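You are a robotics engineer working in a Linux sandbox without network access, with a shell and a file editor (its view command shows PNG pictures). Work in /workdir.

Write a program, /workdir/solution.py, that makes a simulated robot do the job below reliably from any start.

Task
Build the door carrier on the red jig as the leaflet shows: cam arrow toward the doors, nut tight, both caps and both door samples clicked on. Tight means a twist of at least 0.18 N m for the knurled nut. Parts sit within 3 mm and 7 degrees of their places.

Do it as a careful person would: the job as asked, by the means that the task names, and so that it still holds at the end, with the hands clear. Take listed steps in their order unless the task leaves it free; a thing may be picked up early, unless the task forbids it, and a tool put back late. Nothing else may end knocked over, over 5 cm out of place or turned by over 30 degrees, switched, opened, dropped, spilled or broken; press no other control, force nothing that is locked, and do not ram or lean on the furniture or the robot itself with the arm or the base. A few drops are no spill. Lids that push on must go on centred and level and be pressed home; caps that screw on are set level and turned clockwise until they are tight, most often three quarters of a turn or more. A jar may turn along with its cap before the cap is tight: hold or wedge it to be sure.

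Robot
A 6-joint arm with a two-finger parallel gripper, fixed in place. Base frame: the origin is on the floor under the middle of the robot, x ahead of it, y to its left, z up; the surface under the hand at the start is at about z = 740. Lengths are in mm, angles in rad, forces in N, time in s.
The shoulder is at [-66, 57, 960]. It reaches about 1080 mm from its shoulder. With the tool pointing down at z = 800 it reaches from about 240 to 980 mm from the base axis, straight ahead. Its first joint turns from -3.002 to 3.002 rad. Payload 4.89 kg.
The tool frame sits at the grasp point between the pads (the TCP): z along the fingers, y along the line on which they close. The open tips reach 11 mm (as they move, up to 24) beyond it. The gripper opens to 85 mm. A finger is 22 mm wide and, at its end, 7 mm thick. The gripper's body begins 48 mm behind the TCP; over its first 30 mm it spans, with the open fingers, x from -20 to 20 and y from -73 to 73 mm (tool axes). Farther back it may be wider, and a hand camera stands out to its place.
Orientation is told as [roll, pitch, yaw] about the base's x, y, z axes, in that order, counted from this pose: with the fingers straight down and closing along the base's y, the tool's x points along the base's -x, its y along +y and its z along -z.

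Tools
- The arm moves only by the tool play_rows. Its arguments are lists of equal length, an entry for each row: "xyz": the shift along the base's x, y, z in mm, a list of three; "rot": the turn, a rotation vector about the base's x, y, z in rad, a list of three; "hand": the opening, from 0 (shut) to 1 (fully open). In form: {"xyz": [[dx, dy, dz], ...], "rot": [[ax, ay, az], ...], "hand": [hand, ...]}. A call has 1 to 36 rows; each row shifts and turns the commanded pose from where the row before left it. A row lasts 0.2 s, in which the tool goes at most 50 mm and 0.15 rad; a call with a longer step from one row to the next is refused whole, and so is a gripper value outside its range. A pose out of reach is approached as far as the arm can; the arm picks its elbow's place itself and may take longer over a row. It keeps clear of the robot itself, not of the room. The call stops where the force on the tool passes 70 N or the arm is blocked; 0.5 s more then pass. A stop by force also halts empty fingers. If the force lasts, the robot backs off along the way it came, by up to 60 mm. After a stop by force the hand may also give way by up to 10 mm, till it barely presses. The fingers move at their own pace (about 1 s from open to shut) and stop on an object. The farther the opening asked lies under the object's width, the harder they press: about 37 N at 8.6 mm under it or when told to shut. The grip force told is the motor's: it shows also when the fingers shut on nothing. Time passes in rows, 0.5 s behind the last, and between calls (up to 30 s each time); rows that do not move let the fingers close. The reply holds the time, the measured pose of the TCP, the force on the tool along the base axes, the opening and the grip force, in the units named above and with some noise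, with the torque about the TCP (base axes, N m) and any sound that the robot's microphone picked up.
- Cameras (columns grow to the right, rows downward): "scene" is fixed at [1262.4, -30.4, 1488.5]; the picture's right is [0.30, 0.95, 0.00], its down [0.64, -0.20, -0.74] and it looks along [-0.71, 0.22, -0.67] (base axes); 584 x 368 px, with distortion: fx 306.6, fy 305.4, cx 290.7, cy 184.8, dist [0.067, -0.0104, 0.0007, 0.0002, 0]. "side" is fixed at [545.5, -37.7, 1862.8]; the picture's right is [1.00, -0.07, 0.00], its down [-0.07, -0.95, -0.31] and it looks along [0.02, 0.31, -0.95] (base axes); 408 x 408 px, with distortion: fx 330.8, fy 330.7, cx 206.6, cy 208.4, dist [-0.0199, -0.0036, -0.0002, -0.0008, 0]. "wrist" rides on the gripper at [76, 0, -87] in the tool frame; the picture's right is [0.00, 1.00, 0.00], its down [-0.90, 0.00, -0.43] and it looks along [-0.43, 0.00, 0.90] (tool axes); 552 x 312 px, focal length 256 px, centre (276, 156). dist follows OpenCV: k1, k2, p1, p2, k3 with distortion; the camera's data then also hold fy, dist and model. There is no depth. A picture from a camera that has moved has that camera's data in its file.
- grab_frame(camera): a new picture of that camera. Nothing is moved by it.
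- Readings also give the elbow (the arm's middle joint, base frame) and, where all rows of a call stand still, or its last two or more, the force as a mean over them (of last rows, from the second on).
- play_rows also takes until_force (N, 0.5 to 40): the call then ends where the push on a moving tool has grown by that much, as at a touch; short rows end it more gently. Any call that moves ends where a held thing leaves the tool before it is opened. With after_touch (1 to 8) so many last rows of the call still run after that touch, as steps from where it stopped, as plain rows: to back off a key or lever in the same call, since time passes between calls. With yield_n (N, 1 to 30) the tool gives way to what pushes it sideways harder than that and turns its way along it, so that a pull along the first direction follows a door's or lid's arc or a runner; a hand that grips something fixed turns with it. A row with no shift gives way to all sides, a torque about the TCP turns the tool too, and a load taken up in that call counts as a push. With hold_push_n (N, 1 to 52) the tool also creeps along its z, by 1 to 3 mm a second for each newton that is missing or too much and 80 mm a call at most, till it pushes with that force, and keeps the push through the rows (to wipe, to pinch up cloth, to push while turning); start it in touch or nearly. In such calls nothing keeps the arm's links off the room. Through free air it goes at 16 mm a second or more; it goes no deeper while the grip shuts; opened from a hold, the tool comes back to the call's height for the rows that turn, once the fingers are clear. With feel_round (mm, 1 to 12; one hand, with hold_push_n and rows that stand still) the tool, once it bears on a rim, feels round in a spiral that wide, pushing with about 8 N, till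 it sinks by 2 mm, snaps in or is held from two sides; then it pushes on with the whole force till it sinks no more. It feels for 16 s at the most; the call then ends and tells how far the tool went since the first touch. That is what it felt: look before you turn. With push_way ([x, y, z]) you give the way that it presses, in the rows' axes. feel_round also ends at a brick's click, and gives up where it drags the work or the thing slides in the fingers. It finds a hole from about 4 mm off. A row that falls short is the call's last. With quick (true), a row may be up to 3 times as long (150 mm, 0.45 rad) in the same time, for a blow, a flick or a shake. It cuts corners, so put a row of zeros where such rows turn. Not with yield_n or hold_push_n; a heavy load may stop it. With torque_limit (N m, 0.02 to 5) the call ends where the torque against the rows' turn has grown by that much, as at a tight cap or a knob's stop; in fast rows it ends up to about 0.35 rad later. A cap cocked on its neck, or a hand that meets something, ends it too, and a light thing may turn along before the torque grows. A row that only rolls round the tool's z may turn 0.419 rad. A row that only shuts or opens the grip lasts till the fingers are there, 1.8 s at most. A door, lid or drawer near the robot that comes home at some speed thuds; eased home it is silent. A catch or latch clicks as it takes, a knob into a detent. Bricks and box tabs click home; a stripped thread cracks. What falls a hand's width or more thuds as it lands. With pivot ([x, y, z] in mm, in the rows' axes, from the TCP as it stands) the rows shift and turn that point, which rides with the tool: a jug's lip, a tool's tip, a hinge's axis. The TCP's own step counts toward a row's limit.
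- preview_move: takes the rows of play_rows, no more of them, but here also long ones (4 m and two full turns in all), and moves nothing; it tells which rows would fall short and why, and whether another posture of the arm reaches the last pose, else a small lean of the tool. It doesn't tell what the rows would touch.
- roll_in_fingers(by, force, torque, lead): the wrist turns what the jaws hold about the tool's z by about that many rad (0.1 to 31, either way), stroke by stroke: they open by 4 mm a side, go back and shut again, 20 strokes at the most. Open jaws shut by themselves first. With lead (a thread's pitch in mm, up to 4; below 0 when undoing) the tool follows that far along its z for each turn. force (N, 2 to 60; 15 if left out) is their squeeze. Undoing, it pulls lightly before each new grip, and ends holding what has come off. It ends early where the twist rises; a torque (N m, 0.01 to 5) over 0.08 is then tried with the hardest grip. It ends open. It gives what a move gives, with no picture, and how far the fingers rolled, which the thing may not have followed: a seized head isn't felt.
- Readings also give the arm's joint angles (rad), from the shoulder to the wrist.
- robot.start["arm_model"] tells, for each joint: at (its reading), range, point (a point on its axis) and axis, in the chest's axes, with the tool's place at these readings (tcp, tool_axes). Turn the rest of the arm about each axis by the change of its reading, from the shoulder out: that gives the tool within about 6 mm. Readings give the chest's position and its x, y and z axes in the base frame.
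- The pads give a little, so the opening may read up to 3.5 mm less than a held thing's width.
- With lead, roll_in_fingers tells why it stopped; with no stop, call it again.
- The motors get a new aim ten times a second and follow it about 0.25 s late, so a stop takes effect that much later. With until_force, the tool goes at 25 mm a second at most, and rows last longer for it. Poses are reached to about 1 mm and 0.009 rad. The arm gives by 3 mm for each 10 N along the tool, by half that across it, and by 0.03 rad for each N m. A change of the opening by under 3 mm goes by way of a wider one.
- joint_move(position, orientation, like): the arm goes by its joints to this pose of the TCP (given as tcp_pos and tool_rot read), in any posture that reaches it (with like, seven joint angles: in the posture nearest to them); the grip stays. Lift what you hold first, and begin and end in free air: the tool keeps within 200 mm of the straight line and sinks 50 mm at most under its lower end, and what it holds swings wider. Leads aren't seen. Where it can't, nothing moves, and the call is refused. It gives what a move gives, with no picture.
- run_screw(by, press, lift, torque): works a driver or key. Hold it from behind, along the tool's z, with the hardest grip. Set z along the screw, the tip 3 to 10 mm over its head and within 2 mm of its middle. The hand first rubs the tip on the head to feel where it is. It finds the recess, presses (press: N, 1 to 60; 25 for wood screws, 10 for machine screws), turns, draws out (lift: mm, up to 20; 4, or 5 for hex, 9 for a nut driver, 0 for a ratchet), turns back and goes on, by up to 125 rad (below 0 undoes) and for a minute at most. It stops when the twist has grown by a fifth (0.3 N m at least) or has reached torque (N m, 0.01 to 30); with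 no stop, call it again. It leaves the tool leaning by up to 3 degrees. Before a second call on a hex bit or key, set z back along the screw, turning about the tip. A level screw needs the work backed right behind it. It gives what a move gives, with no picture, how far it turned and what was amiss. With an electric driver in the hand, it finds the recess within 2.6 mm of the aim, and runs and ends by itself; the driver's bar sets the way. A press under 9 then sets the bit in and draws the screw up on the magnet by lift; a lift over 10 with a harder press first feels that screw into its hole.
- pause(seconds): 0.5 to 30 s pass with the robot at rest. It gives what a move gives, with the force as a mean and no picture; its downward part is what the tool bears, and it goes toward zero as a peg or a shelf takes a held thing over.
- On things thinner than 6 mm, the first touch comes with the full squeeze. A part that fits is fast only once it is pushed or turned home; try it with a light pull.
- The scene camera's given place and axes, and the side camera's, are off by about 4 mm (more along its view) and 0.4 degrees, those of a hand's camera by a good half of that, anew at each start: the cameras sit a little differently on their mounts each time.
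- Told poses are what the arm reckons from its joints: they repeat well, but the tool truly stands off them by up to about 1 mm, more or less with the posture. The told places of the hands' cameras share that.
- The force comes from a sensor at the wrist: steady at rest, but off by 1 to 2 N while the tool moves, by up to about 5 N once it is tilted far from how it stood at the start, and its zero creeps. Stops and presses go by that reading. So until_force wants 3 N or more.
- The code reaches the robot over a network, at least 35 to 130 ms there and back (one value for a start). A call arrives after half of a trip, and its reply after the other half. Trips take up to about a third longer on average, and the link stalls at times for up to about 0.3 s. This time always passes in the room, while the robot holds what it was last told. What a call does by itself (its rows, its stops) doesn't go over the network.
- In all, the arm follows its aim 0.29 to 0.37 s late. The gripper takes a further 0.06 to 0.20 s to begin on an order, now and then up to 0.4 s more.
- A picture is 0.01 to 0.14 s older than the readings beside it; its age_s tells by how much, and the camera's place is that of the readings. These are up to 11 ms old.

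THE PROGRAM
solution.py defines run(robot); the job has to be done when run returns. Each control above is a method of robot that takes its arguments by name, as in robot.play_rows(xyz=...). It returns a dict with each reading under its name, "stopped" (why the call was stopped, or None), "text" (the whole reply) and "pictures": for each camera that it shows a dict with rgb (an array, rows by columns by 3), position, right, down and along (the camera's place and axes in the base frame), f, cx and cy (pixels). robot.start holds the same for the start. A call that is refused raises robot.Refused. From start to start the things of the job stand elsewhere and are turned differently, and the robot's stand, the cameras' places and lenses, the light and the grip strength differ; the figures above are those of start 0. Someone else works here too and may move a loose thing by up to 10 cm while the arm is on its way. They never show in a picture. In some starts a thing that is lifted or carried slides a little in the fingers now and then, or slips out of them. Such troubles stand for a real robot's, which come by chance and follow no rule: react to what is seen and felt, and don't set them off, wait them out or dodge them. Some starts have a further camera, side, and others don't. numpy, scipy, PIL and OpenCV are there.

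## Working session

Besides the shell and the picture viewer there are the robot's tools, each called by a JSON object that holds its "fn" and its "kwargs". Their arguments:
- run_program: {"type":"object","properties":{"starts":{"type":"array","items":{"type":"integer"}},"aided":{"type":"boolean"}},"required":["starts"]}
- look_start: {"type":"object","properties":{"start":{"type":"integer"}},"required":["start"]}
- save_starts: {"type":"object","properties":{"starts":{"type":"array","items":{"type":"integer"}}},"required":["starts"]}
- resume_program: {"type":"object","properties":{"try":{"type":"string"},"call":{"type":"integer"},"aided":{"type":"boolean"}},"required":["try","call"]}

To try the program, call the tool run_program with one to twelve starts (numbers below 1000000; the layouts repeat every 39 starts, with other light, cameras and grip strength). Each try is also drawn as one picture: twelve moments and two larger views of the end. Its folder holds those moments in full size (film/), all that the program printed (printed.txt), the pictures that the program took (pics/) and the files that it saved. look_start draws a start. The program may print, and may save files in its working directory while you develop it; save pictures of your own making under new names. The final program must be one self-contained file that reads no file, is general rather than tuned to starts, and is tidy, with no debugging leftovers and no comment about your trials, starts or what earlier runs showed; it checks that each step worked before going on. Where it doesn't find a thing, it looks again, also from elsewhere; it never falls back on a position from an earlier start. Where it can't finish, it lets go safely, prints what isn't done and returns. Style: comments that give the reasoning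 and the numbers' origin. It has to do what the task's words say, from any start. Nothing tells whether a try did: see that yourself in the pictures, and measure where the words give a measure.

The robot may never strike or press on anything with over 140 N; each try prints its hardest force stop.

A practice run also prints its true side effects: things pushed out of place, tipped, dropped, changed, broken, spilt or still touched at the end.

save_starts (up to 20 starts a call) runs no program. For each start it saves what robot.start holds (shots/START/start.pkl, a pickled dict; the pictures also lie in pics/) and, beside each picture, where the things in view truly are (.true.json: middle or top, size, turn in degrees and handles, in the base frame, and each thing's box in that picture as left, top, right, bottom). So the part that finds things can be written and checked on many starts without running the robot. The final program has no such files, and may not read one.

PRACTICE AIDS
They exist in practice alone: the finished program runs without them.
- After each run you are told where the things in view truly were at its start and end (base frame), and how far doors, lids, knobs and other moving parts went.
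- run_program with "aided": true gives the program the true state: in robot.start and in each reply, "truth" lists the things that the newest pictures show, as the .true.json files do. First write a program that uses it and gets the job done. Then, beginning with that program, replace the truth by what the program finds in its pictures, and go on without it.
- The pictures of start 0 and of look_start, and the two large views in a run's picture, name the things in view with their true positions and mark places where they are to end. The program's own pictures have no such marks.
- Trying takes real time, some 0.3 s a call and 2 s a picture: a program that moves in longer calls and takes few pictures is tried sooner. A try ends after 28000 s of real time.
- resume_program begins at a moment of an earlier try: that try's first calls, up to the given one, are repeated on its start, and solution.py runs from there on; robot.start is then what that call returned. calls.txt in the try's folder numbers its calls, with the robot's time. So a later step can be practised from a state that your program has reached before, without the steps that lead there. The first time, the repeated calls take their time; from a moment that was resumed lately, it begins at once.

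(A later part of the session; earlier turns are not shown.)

```bash
cd /workdir; sed -n 1,254p src/a_geometry.py
```

```text
import collections
import contextlib
import functools
import itertools

import cv2
import numpy as np
from scipy import ndimage
from scipy.spatial import ConvexHull
from scipy.spatial.distance import cdist
from scipy.spatial.transform import Rotation

cv2.setNumThreads(1)


# ======================================================================================
# Poses (4 x 4 matrices, mm) and shapes
# ======================================================================================

X, Y, Z = np.eye(3)
rad = np.radians


def unit(v):
    return v / np.maximum(np.linalg.norm(v, axis=-1, keepdims=True), 1e-9)


def pose(at=(0, 0, 0), turn=(0, 0, 0)):
    """A pose from a position and a rotation vector or matrix."""
    T = np.eye(4)
    turn = np.asarray(turn, float)
    T[:3, :3] = turn if turn.ndim == 2 else cv2.Rodrigues(turn)[0]
    T[:3, 3] = at
    return T


def flat(x, y, z, yaw=0.0):
    return pose((x, y, z), Z * yaw)


def inv(T):
    return pose(-T[:3, :3].T @ T[:3, 3], T[:3, :3].T)


def apply(T, points):
    return np.asarray(points, float) @ T[:3, :3].T + T[:3, 3]


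def shifted(T, by):
    return pose(T[:3, 3] + by, T[:3, :3])


def rotvec(R):
    return Rotation.from_matrix(R[:3, :3]).as_rotvec()


def yaw_of(T):
    return np.arctan2(T[1, 0], T[0, 0])


def tilt_of(T):
    return np.arccos(np.clip(T[2, 2], -1, 1))


def wrap(angle):
    return (angle + np.pi) % (2 * np.pi) - np.pi


def turn_between(a, b):
    """The shortest rotation (as a vector) that takes direction a to direction b."""
    axis = np.cross(a, b)
    if np.linalg.norm(axis) < 1e-6:
        axis = np.cross(a, X if abs(a[0]) < 0.9 else Y)
    return unit(axis) * np.arccos(np.clip(np.dot(a, b), -1, 1))


def level_distance(a, b):
    return np.linalg.norm(np.asarray(a)[..., :2] - np.asarray(b)[..., :2], axis=-1)


def level_grid(centre, steps):
    """A square of points round a centre, its rows along y."""
    return centre + np.stack([*np.meshgrid(steps, steps), np.zeros((len(steps),) * 2)], -1)


def disc(radius):
    """A round kernel for widening or narrowing masks and maps."""
    k = np.arange(-int(radius), int(radius) + 1)
    return (np.hypot(k, k[:, None]) <= radius + 0.3).astype(np.uint8)


def ring(outline, z):
    return np.c_[outline, np.full(len(outline), float(z))]


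def circle(r, x=0.0, y=0.0, n=24):
    a = np.arange(n) * 2 * np.pi / n
    return np.c_[x + r * np.cos(a), y + r * np.sin(a)]


def rect(x0, x1, y0, y1):
    return np.array([(x0, y0), (x1, y0), (x1, y1), (x0, y1)], float)


def mirrored(right_half):
    half = np.array(right_half, float)
    return np.r_[half, half[::-1] * (-1, 1)]


def prism(outline, z0, z1):
    """A convex solid is kept as its two end rings, corner by corner."""
    return np.array([ring(outline, z0), ring(outline, z1)])


def box(x0, x1, y0, y1, z0, z1):
    return prism(rect(x0, x1, y0, y1), z0, z1)


def faces(solid):
    """Outward normals and offsets of a solid's side faces, then of its two ends."""
    low, high = solid
    middle = solid.mean(axis=(0, 1))
    side = np.cross(np.roll(high, -1, 0) - low, high - np.roll(low, -1, 0))
    end = np.cross(low - low.mean(0), np.roll(low, -1, 0) - low.mean(0)).sum(0)
    normals = unit(np.r_[side, [end, end]])
    points = np.r_[low, [low[0], high[0]]]
    normals *= np.sign(((points - middle) * normals).sum(1))[:, None]
    return normals, (normals * points).sum(1)


def hidden(eye, points, normals, offsets):
    """Which points a convex solid hides from the eye (clipping of the lines of sight)."""
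    room = offsets - 0.15 - points @ normals.T
    rate = (eye - points) @ normals.T
    t = room / np.where(np.abs(rate) < 1e-9, 1e-9, rate)
    enter = np.where(rate < 0, t, 0).max(1)
    leave = np.where(rate >= 0, t, 1).min(1)
    return enter < leave


class Shape:
    """Convex solids plus flat marks (hole rims, labels), sampled along their edges.

    Solids in `bulk` hide things and stand in the way, but their edges are not matched.
    A mark is (closed outline, normal of the face it lies on).
    """

    def __init__(self, solids, marks=(), bulk=(), step=2.5):
        self.solids = list(solids) + list(bulk)
        self.faces = [faces(s) for s in self.solids]
        self.corners = np.concatenate([s.reshape(-1, 3) for s in self.solids])
        self.middle = (self.corners.min(0) + self.corners.max(0)) / 2
        self.radius = np.linalg.norm(self.corners - self.middle, axis=1).max()
        rows = [np.zeros((0, 12))]
        for k, (low, high) in enumerate(solids):
            normals, n, edges = self.faces[k][0], len(low), []
            for i in range(n):
                j = (i + 1) % n
                edges += [(low[i], low[j], normals[i], normals[n]),
                          (high[i], high[j], normals[i], normals[n + 1]),
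                          (low[j], high[j], normals[i], normals[j])]
            samples = self._sample(edges, step)
            for other, (normals, offsets) in enumerate(self.faces):
                if other != k:  # a joint between two solids shows no edge
                    samples = samples[(samples[:, :3] @ normals.T - offsets).max(1) > 0.3]
            rows.append(samples)
        unmarked = sum(map(len, rows))
        for outline, normal in marks:
            edges = [(a, b, normal, normal) for a, b in zip(outline, np.roll(outline, -1, 0))]
            rows.append(self._sample(edges, step / 2))
        self.points, self.along, self.side_a, self.side_b = np.split(np.concatenate(rows), 4, axis=1)
        self.marked = np.arange(len(self.points)) >= unmarked
        # Facets of a round side show an edge only where they form the outline.
        self.smooth = ((self.side_a * self.side_b).sum(1) > 0.9) & ~self.marked

    def skin(self):
        """Points on the surface, close enough that no finger fits between them."""
        step = 4.0 if self.radius < 60 else 6.0 if self.radius < 240 else 14.0
        return np.concatenate([self._skin(s, step) for s in self.solids])

    def centre(self):
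        """The centre of mass, taking all solids to be equally dense."""
        pieces = []
        for solid in self.solids:
            corners = solid.reshape(-1, 3)
            pieces += [np.r_[face, [corners.mean(0)]] for face in corners[ConvexHull(corners).simplices]]
        return np.average(np.mean(pieces, 1), 0, np.abs(np.linalg.det(np.diff(pieces, axis=1))))

    def ledges(self):
        """(height, outline) of the level top faces, 20 mm wide or more, on which a part can come to lie."""
        found = []
        for corners in (solid.reshape(-1, 3) for solid in self.solids):
            top = corners[corners[:, 2] > corners[:, 2].max() - 0.1].astype(np.float32)
            outline = cv2.convexHull(top[:, :2].copy())
            if min(cv2.minAreaRect(outline)[1]) > 20:
                found.append((float(top[0, 2]), outline))
        return found

    def lowest(self, T):
        return apply(T, self.corners)[:, 2].min()

    def lying(self, R, x, y, level):
        """The pose, turned by R, that touches the level and has its centre over (x, y)."""
        T = pose(turn=R[:3, :3]) @ pose(-self.centre)
        return shifted(T, (x, y, level - self.lowest(T)))

    @staticmethod
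    def _sample(edges, step):
        rows = []
        for a, b, side_a, side_b in edges:
            n = max(1, round(np.linalg.norm(b - a) / step))
            points = a + np.outer((np.arange(n) + 0.5) / n, b - a)
            rows.append(np.c_[points, np.tile(np.r_[unit(b - a), side_a, side_b], (n, 1))])
        return np.concatenate(rows)

    @staticmethod
    def _skin(solid, step):
        low, high = solid
        lines = []
        for t in np.linspace(0, 1, int(np.linalg.norm(high - low, axis=1).max() / step) + 2):
            loop = low + t * (high - low)
            middle = loop.mean(0)
            inward = int(np.linalg.norm(loop - middle, axis=1).max() / step) + 1 if t in (0, 1) else 1
            for k in range(inward):
                a = loop + (middle - loop) * k / inward
                for p, q in zip(a, np.roll(a, -1, 0)):
                    lines.append(np.linspace(p, q, int(np.linalg.norm(q - p) / step) + 1, endpoint=False))
        points = np.concatenate(lines)
        return points[np.unique(np.round(points * 1.5 / step), axis=0, return_index=True)[1]]

    def hides(self, T, eye, points):
        """Which points (base frame) this shape, standing at T, hides from the eye."""
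        back = inv(T)
        eye, points = apply(back, eye), apply(back, points)
        sight = unit(points - eye)
        near = np.flatnonzero(np.linalg.norm(np.cross(self.middle - eye, sight), axis=1) < self.radius)
        out = np.zeros(len(points), bool)
        for normals, offsets in self.faces if len(near) else ():
            out[near] |= hidden(eye, points[near], normals, offsets)
        return out

    def visible(self, T, eye):
        """Indices of the edge samples that can show from the eye."""
        sight = unit(apply(inv(T), eye) - self.points)
        a, b = (sight * self.side_a).sum(1), (sight * self.side_b).sum(1)
        index = np.flatnonzero(np.where(self.smooth, a * b < 0, np.maximum(a, b) > 0.05))
        return index[~self.hides(T, eye, apply(T, self.points[index]))]

    def depth_inside(self, points):
        """How deep points (own frame) lie inside the shape; below zero they are outside."""
        return np.max([(offsets[:, None] - normals @ points.T).min(0) for normals, offsets in self.faces], axis=0)
```

```bash
cd /workdir; wc -l src/*; ls runs | tail -30; cat dev/mk.sh
```

```text
    14 src/0_head.py
   254 src/a_geometry.py
   194 src/b_shapes.py
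   294 src/c_vision.py
   442 src/d_motion.py
   317 src/e_find.py
   199 src/f_scout.py
   420 src/g_grasp.py
    46 src/h_steps.py
   418 src/i_job.py
  2598 total
023_start118
024_start122
024_start128
024_start133
024_start151
026_start16
027_start163
027_start168
027_start171
027_start172
027_start174
027_start175
027_start178
027_start189
027_start190
027_start191
027_start192
027_start194
028_start158
028_start159
028_start160
028_start166
028_start169
028_start170
028_start180
028_start183
028_start184
028_start186
028_start187
028_start193
#!/bin/bash
# mk.sh [final | RESUME path | -] [inject module]
cd /workdir; cat src/*.py > solution.py
if [ "$1" != final ]; then
  echo "
import sys; sys.path.insert(0,'/workdir/dev'); import hooks
RESUME=$([ -n "$1" -a "$1" != - ] && echo "'$1'" || echo None)
hooks.install(globals(), $([ -n "$2" ] && echo "__import__('$2').inject" || echo None))" >> solution.py
fi
```

```bash
cd /workdir; cat src/0_head* src/a_geometry* src/b_shapes*
```

```text
"""Builds the door carrier on the red jig, in the leaflet's order.

The hand camera finds the things: colour tells where to look, and a model of each thing is then
fitted to the edges in the pictures. The jig, seen from four sides, also corrects the camera's mount.
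For each of the 14 parts the robot
  1. chooses a grip that suits both the way the part lies and its seat (a part that lies badly
     is first stood up on a free spot, and a neighbour that hinders is moved aside),
  2. carries it low and round the other things to its seat, and measures the two in one picture,
  3. slides it home by feel (caps and doors until they click, the nut until its twist is reached),
  4. looks from two sides whether it is seated.
After any trouble it lifts the hand, finds what has moved or fallen, and starts that step anew.

Lengths are in mm, angles in rad and forces in N, in the robot's base frame unless said otherwise.
"""
import collections
import contextlib
import functools
import itertools

import cv2
import numpy as np
from scipy import ndimage
from scipy.spatial import ConvexHull
from scipy.spatial.distance import cdist
from scipy.spatial.transform import Rotation

cv2.setNumThreads(1)


# ======================================================================================
# Poses (4 x 4 matrices, mm) and shapes
# ======================================================================================

X, Y, Z = np.eye(3)
rad = np.radians


def unit(v):
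    return v / np.maximum(np.linalg.norm(v, axis=-1, keepdims=True), 1e-9)


def pose(at=(0, 0, 0), turn=(0, 0, 0)):
    """A pose from a position and a rotation vector or matrix."""
    T = np.eye(4)
    turn = np.asarray(turn, float)
    T[:3, :3] = turn if turn.ndim == 2 else cv2.Rodrigues(turn)[0]
    T[:3, 3] = at
    return T


def flat(x, y, z, yaw=0.0):
    return pose((x, y, z), Z * yaw)


def inv(T):
    return pose(-T[:3, :3].T @ T[:3, 3], T[:3, :3].T)


def apply(T, points):
    return np.asarray(points, float) @ T[:3, :3].T + T[:3, 3]


def shifted(T, by):
    return pose(T[:3, 3] + by, T[:3, :3])


def rotvec(R):
    return Rotation.from_matrix(R[:3, :3]).as_rotvec()


def yaw_of(T):
    return np.arctan2(T[1, 0], T[0, 0])


def tilt_of(T):
    return np.arccos(np.clip(T[2, 2], -1, 1))


def wrap(angle):
    return (angle + np.pi) % (2 * np.pi) - np.pi


def turn_between(a, b):
    """The shortest rotation (as a vector) that takes direction a to direction b."""
    axis = np.cross(a, b)
    if np.linalg.norm(axis) < 1e-6:
        axis = np.cross(a, X if abs(a[0]) < 0.9 else Y)
    return unit(axis) * np.arccos(np.clip(np.dot(a, b), -1, 1))


def level_distance(a, b):
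    return np.linalg.norm(np.asarray(a)[..., :2] - np.asarray(b)[..., :2], axis=-1)


def level_grid(centre, steps):
    """A square of points round a centre, its rows along y."""
    return centre + np.stack([*np.meshgrid(steps, steps), np.zeros((len(steps),) * 2)], -1)


def disc(radius):
    """A round kernel for widening or narrowing masks and maps."""
    k = np.arange(-int(radius), int(radius) + 1)
    return (np.hypot(k, k[:, None]) <= radius + 0.3).astype(np.uint8)


def ring(outline, z):
    return np.c_[outline, np.full(len(outline), float(z))]


def circle(r, x=0.0, y=0.0, n=24):
    a = np.arange(n) * 2 * np.pi / n
    return np.c_[x + r * np.cos(a), y + r * np.sin(a)]


def rect(x0, x1, y0, y1):
    return np.array([(x0, y0), (x1, y0), (x1, y1), (x0, y1)], float)


def mirrored(right_half):
    half = np.array(right_half, float)
    return np.r_[half, half[::-1] * (-1, 1)]


def prism(outline, z0, z1):
    """A convex solid is kept as its two end rings, corner by corner."""
    return np.array([ring(outline, z0), ring(outline, z1)])


def box(x0, x1, y0, y1, z0, z1):
    return prism(rect(x0, x1, y0, y1), z0, z1)


def faces(solid):
    """Outward normals and offsets of a solid's side faces, then of its two ends."""
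    low, high = solid
    middle = solid.mean(axis=(0, 1))
    side = np.cross(np.roll(high, -1, 0) - low, high - np.roll(low, -1, 0))
    end = np.cross(low - low.mean(0), np.roll(low, -1, 0) - low.mean(0)).sum(0)
    normals = unit(np.r_[side, [end, end]])
    points = np.r_[low, [low[0], high[0]]]
    normals *= np.sign(((points - middle) * normals).sum(1))[:, None]
    return normals, (normals * points).sum(1)


def hidden(eye, points, normals, offsets):
    """Which points a convex solid hides from the eye (clipping of the lines of sight)."""
    room = offsets - 0.15 - points @ normals.T
    rate = (eye - points) @ normals.T
    t = room / np.where(np.abs(rate) < 1e-9, 1e-9, rate)
    enter = np.where(rate < 0, t, 0).max(1)
    leave = np.where(rate >= 0, t, 1).min(1)
    return enter < leave


class Shape:
    """Convex solids plus flat marks (hole rims, labels), sampled along their edges.

    Solids in `bulk` hide things and stand in the way, but their edges are not matched.
    A mark is (closed outline, normal of the face it lies on).
    """

    def __init__(self, solids, marks=(), bulk=(), step=2.5):
        self.solids = list(solids) + list(bulk)
        self.faces = [faces(s) for s in self.solids]
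        self.corners = np.concatenate([s.reshape(-1, 3) for s in self.solids])
        self.middle = (self.corners.min(0) + self.corners.max(0)) / 2
        self.radius = np.linalg.norm(self.corners - self.middle, axis=1).max()
        rows = [np.zeros((0, 12))]
        for k, (low, high) in enumerate(solids):
            normals, n, edges = self.faces[k][0], len(low), []
            for i in range(n):
                j = (i + 1) % n
                edges += [(low[i], low[j], normals[i], normals[n]),
                          (high[i], high[j], normals[i], normals[n + 1]),
                          (low[j], high[j], normals[i], normals[j])]
            samples = self._sample(edges, step)
            for other, (normals, offsets) in enumerate(self.faces):
                if other != k:  # a joint between two solids shows no edge
                    samples = samples[(samples[:, :3] @ normals.T - offsets).max(1) > 0.3]
            rows.append(samples)
        unmarked = sum(map(len, rows))
        for outline, normal in marks:
            edges = [(a, b, normal, normal) for a, b in zip(outline, np.roll(outline, -1, 0))]
            rows.append(self._sample(edges, step / 2))
        self.points, self.along, self.side_a, self.side_b = np.split(np.concatenate(rows), 4, axis=1)
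        self.marked = np.arange(len(self.points)) >= unmarked
        # Facets of a round side show an edge only where they form the outline.
        self.smooth = ((self.side_a * self.side_b).sum(1) > 0.9) & ~self.marked

    def skin(self):
        """Points on the surface, close enough that no finger fits between them."""
        step = 4.0 if self.radius < 60 else 6.0 if self.radius < 240 else 14.0
        return np.concatenate([self._skin(s, step) for s in self.solids])

    def centre(self):
        """The centre of mass, taking all solids to be equally dense."""
        pieces = []
        for solid in self.solids:
            corners = solid.reshape(-1, 3)
            pieces += [np.r_[face, [corners.mean(0)]] for face in corners[ConvexHull(corners).simplices]]
        return np.average(np.mean(pieces, 1), 0, np.abs(np.linalg.det(np.diff(pieces, axis=1))))

    def ledges(self):
        """(height, outline) of the level top faces, 20 mm wide or more, on which a part can come to lie."""
        found = []
        for corners in (solid.reshape(-1, 3) for solid in self.solids):
            top = corners[corners[:, 2] > corners[:, 2].max() - 0.1].astype(np.float32)
            outline = cv2.convexHull(top[:, :2].copy())
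            if min(cv2.minAreaRect(outline)[1]) > 20:
                found.append((float(top[0, 2]), outline))
        return found

    def lowest(self, T):
        return apply(T, self.corners)[:, 2].min()

    def lying(self, R, x, y, level):
        """The pose, turned by R, that touches the level and has its centre over (x, y)."""
        T = pose(turn=R[:3, :3]) @ pose(-self.centre)
        return shifted(T, (x, y, level - self.lowest(T)))

    @staticmethod
    def _sample(edges, step):
        rows = []
        for a, b, side_a, side_b in edges:
            n = max(1, round(np.linalg.norm(b - a) / step))
            points = a + np.outer((np.arange(n) + 0.5) / n, b - a)
            rows.append(np.c_[points, np.tile(np.r_[unit(b - a), side_a, side_b], (n, 1))])
        return np.concatenate(rows)

    @staticmethod
    def _skin(solid, step):
        low, high = solid
        lines = []
        for t in np.linspace(0, 1, int(np.linalg.norm(high - low, axis=1).max() / step) + 2):
            loop = low + t * (high - low)
            middle = loop.mean(0)
            inward = int(np.linalg.norm(loop - middle, axis=1).max() / step) + 1 if t in (0, 1) else 1
            for k in range(inward):
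                a = loop + (middle - loop) * k / inward
                for p, q in zip(a, np.roll(a, -1, 0)):
                    lines.append(np.linspace(p, q, int(np.linalg.norm(q - p) / step) + 1, endpoint=False))
        points = np.concatenate(lines)
        return points[np.unique(np.round(points * 1.5 / step), axis=0, return_index=True)[1]]

    def hides(self, T, eye, points):
        """Which points (base frame) this shape, standing at T, hides from the eye."""
        back = inv(T)
        eye, points = apply(back, eye), apply(back, points)
        sight = unit(points - eye)
        near = np.flatnonzero(np.linalg.norm(np.cross(self.middle - eye, sight), axis=1) < self.radius)
        out = np.zeros(len(points), bool)
        for normals, offsets in self.faces if len(near) else ():
            out[near] |= hidden(eye, points[near], normals, offsets)
        return out

    def visible(self, T, eye):
        """Indices of the edge samples that can show from the eye."""
        sight = unit(apply(inv(T), eye) - self.points)
        a, b = (sight * self.side_a).sum(1), (sight * self.side_b).sum(1)
        index = np.flatnonzero(np.where(self.smooth, a * b < 0, np.maximum(a, b) > 0.05))
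        return index[~self.hides(T, eye, apply(T, self.points[index]))]

    def depth_inside(self, points):
        """How deep points (own frame) lie inside the shape; below zero they are outside."""
        return np.max([(offsets[:, None] - normals @ points.T).min(0) for normals, offsets in self.faces], axis=0)


# ======================================================================================
# The things of the job. Sizes in mm, measured on close pictures from several sides.
# Each shape's origin lies on its underside, under the hole or pin that locates it.
# ======================================================================================

def rod(r, x, y, z0, z1):
    return prism(circle(r, x, y, 16), z0, z1)


def pin(x, y, z0, z1):
    """An 8 mm pin whose last 4 mm taper."""
    return [rod(4, x, y, z0, z1 - 4), np.array([ring(circle(4, x, y, 16), z1 - 4), ring(circle(2.6, x, y, 16), z1)])]


def swept(profile, y0, y1):
    """A profile given in x and z, drawn out along y."""
    x, z = np.array(profile, float).T
    return np.array([np.c_[x, np.full(len(x), y), z] for y in (y0, y1)])


def rounded_box(x0, x1, y0, y1, z0, z1, r=2.5):
    """Rounded long edges count only where they form the outline, hence the fine facets."""
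    a = rad([0, 22.5, 45, 67.5, 90])
    section = np.concatenate([np.c_[y + r * np.cos(a + k * np.pi / 2), z + r * np.sin(a + k * np.pi / 2)]
                              for k, (y, z) in enumerate([(y1 - r, z1 - r), (y0 + r, z1 - r),
                                                          (y0 + r, z0 + r), (y1 - r, z0 + r)])])
    return np.array([np.c_[np.full(len(section), x), section] for x in (x0, x1)])


def on_top(outline, z):
    return ring(outline, z), Z


def arm_seat(side):
    """An arm's place on the jig: on pins 40 and 70 mm from the stud, 45 degrees off the middle."""
    return flat(0, 0, 100, rad(-90 + 45 * side)) @ flat(40, 0, 0)


JIG_LABEL = box(-25.5, 25.5, -150.1, -131, 10.8, 10.9)


def jig_shape():
    """Origin: on the table under the stud; the doors come at -y, the dampers at +y."""
    solids = [prism(mirrored([(129.8, -165), (169.7, -110), (60.5, 64)]), 0, 10.9),
              prism(mirrored([(44.8, -75.2), (74.7, -45.3), (74.7, 61.4)]), 92.6, 99.9),
              box(-6.8, 6.8, -6.8, 6.8, 99.9, 122.1), rod(4.75, 0, 0, 122.1, 138.5),
              box(-61.8, 61.8, 33.6, 55.8, 99.9, 108.4)]
    marks = [(JIG_LABEL[1], Z)]
    for side in (-1, 1):
        marks.append(on_top(rect(7.4 * side, 58.7 * side, 37.2, 52.1), 108.4))
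        on_arm = pin(0, 0, -0.1, 17.1) + pin(30, 0, -0.1, 17.1) + [
            box(120.6, 138.2, -24.6, 24.6, -89.1, -22.5),
            box(120.6, 138.2, 18.6, 24.6, -22.5, -16), box(120.6, 138.2, -24.6, -18.6, -22.5, -16)]
        solids += [apply(arm_seat(side), s) for s in on_arm]
    return Shape(solids, marks, bulk=[rod(22, 0, 0, 10.9, 92.6)], step=4)


def board_shape(side):
    """side is +1 for the right board and -1 for the left, its mirror image."""
    fittings = [box(-97, -61, 11, 59, 12, 44), box(-97, -61, -129, -78, 12, 22), rod(3, -6.5, -30.5, 12, 18)]
    fittings += [box(x, x + 7, y, y + 16, 12, 33) for x in (53.5, 79) for y in (41, 133)]
    return Shape([box(-115, 115, -165, 165, 0, 12)], bulk=[s * (side, 1, 1) for s in fittings], step=6)


def holder_shape(side):
    """The socket opens toward +x; the side block of the right holder lies at -y."""
    mouth = np.array([(61.2, -11.1, 3.5), (61.2, 11.1, 3.5), (61.2, 11.1, 19.6), (61.2, -11.1, 19.6)])
    return Shape([rounded_box(-20.2, 61.2, -15.9, 15.9, 0, 27),
                  rounded_box(4, 59, -28.9, -15.9, 2.5, 23.2) * (1, side, 1)],
                 [on_top(circle(3.8), 27), on_top(circle(7, 45), 27), on_top(rect(14, 19.9, -8.4, 8.4), 27),
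                  on_top(rect(23, 28.9, -8.4, 8.4), 27), (mouth, X)])


def door_shape():
    """The panel's back lies at y = 0; the tongue points along +y, its middle at z = 86.5."""
    taper = np.array([[(-w, y, 86.5 - h), (w, y, 86.5 - h), (w, y, 86.5 + h), (-w, y, 86.5 + h)]
                      for w, y, h in ((10.25, 43.7, 7.5), (6.05, 50.1, 3.5))])
    plate = swept([(31.5, 95.3), (-31.5, 95.3), (-31.5, 70), (-24, 62), (24, 62), (31.5, 70)], 0, 4.6)
    knob = [swept(circle(4, 0, 43, 8), -29, -17.8), swept(circle(10, 0, 43, 12), -33.6, -29)]
    return Shape([box(-59.9, 59.9, -17.8, 0, 0, 99.8), plate, box(-12.5, 12.5, 4.6, 24.5, 75.5, 97.8),
                  box(-10.25, 10.25, 24.5, 43.7, 79, 94), taper], bulk=knob, step=3)


def cam_shape():
    """A disc drawn out to a nose along +x, which carries the arrow."""
    a = rad(np.linspace(53.5, 306.5, 27))
    outline = np.r_[28 * np.c_[np.cos(a), np.sin(a)], [(41.2, -1.6), (41.2, 1.6)]]
    return Shape([prism(outline, 0, 12)], [on_top(rect(-7.3, 7.3, -7.3, 7.3), 12),
                                           on_top([(21.7, -7.5), (38, 0), (21.7, 7.5)], 12)])


def washer_shape(r, height, hole):
    return Shape([prism(circle(r, n=32), 0, height)],
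                 [on_top(circle(hole), height), (ring(circle(hole), 0), -Z)])


LEAFLET_SLOPE = pose((0, 0, 5), X * rad(60.2))  # an A3 sheet that leans back by 30 degrees
SHAPES = {
    "jig": jig_shape(),
    "left board": board_shape(-1),
    "right board": board_shape(1),
    "leaflet": Shape([apply(LEAFLET_SLOPE, box(-210, 210, 0, 297, -2, 0))],
                     bulk=[np.array([[(x, 2, 0), (x, 205, 0), (x, 125, 215)] for x in (-214, 214)], float)], step=8),
    "arm": Shape([box(-20.5, 48.2, -18, 18, 0, 12.5),
                  swept([(48.2, 0), (110.4, -22), (110.4, -9.5), (48.2, 12.5)], -18, 18),
                  box(110.4, 203.4, -18, 18, -22, -9.5), box(200.3, 203.4, -18, 18, -9.5, 11.8),
                  *pin(182, 0, -9.5, 36.4)],
                 [on_top(circle(4.4), 12.5), on_top(circle(4.4, 30), 12.5),  # the holes, then the two bends
                  on_top([(48.2, -13), (48.2, 13)], 12.5), on_top([(110.4, -13), (110.4, 13)], -9.5)], step=3),
    "left holder": holder_shape(-1),
    "right holder": holder_shape(1),
    "door": door_shape(),
    "damper": Shape([box(-25, 25, -6.9, 6.9, 0, 17.8),
                     np.array([np.c_[np.full(16, x), circle(1.9, 0, 4.8, 16)] for x in (25, 38)])], step=2),
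    "cam": cam_shape(),
    "nut": washer_shape(16.5, 14.7, 5.4),
    "bush": washer_shape(12.8, 7.7, 4.5),
    "cap": Shape([prism(circle(9.9, n=32), 0, 12.8),
                  np.array([ring(circle(9.9, n=32), 12.8), ring(circle(9.1, n=32), 13.8)])],
                 [(ring(circle(4.3), 0), -Z)]),
}
PARTS = {"arm": 2, "door": 2, "left holder": 1, "right holder": 1, "cam": 1, "nut": 1, "damper": 2, "bush": 2, "cap": 2}
BOARDS = ("left board", "right board")
SIDES = {1: "right", -1: "left"}
ROUND = ("nut", "bush", "cap")  # any turn about their own z is as good as another
TWO_FACED = ("nut", "bush")  # and these are the same upside down
COLOUR_OF = {**dict.fromkeys(SHAPES, "grey"), "jig": "red", "left board": "wood", "right board": "wood",
             "leaflet": "white", "damper": "blue", "bush": "brass", "cam": "dark", "cap": "dark"}


@functools.lru_cache(None)
def rests(kind):
    """The turns (upright first) in which a part lies still: tipping it by 13 degrees lifts it."""
    shape, ups = SHAPES[kind], [Z]
    if shape.radius > 150:
        return [np.eye(4)]
    for up in -ConvexHull(shape.corners).equations[:, :3]:
        tipped = apply(pose(turn=turn_between(Z, up)), unit(ring(circle(np.tan(rad(13))), 1)))
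        heights = ((shape.centre - shape.corners) @ np.r_[[up], tipped].T).max(0)
        like = [np.cos(np.arccos(u[2]) - np.arccos(np.clip(up[2], -1, 1))) if kind in ROUND else u @ up for u in ups]
        new = max(like) < np.cos(rad(15)) and (up[2] > -0.9 or kind not in TWO_FACED)
        if new and heights[0] < heights[1:].min() + 0.06:
            ups.append(unit(up))
    return [pose(turn=turn_between(up, Z)) for up in ups]


# The hand. Its camera sits in the tool frame as the robot's description gives it.
HAND_CAMERA = pose((75.6, 0, -87), np.array([(0, 1, 0), (-0.9027, 0, -0.4303), (-0.4303, 0, 0.9027)]).T)
FULL_OPENING = 85.0


def tip_reach(opening):
    """How far the tips stand beyond the TCP: they ride on links of 57 mm (11 open, 24 shut)."""
    return np.sqrt(57.05 ** 2 - (opening / 2 - 5.2) ** 2) - 32.6


@functools.lru_cache(None)
def finger_shape(opening):
    """What the fingers hide in the hand camera's picture, with a millimetre to spare."""
    h, tip = opening / 2, tip_reach(opening)
    one = [box(-12, 12, h - 1, h + 8, tip - 38, tip + 1), box(-10, 10, h + 7, h + 15, tip - 38, tip - 4),
           box(-16, 16, h - 1, h + 20, tip - 58, tip - 36), box(-15, 15, h + 15, h + 36, tip - 56, tip - 37),
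           np.array([ring(rect(-15, 15, h + 15, h + 36), tip - 45), ring(rect(-15, 15, 45, 75), -70)])]
    return Shape([], bulk=one + [s * (1, -1, 1) for s in one])


def hand_boxes(opening, shut=None):
    """Boxes (low and high corners, y >= 0 half) round the hand while it shuts down to `shut`."""
    shut = opening if shut is None else shut
    h, inner, high, low = opening / 2, shut / 2, tip_reach(opening), tip_reach(shut)
    return np.array([
        [(-11, inner, high - 8), (11, h + 7.5, low)],  # tips
        [(-11, inner, high - 38), (11, h + 14, low - 6)],  # fingers
        [(-16, inner, high - 58), (16, h + 32, low - 36)],  # knuckles
        [(-19, -9, -50), (19, min(h + 44, 74), low - 52)],  # links
        [(-30, -9, -90), (30, 46, -50)], [(-19, -9, -90), (19, 74, -48)],  # body
        [(-43, -9, -290), (43, 45, -85)],  # flange and wrist
        [(40, -9, -130), (108, 20, -72)], [(-60, -9, -128), (-30, 25, -76)],  # camera, cable box
    ], float)


@functools.lru_cache(None)
def hand_skin(opening, shut):
    """Points on those boxes, 12 mm apart and up to the flange."""
    points = []
    for low, high in hand_boxes(opening, shut):
        low = np.maximum(low, (-200, 0, -200))
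        grid = np.meshgrid(*[np.linspace(a, b, int((b - a) / 12) + 2) for a, b in zip(low, high)])
        grid = np.stack(grid, -1).reshape(-1, 3)
        points.append(grid[((grid == low) | (grid == high)).any(1)])
    points = np.concatenate(points)
    return np.r_[points, points * (1, -1, 1)]
```

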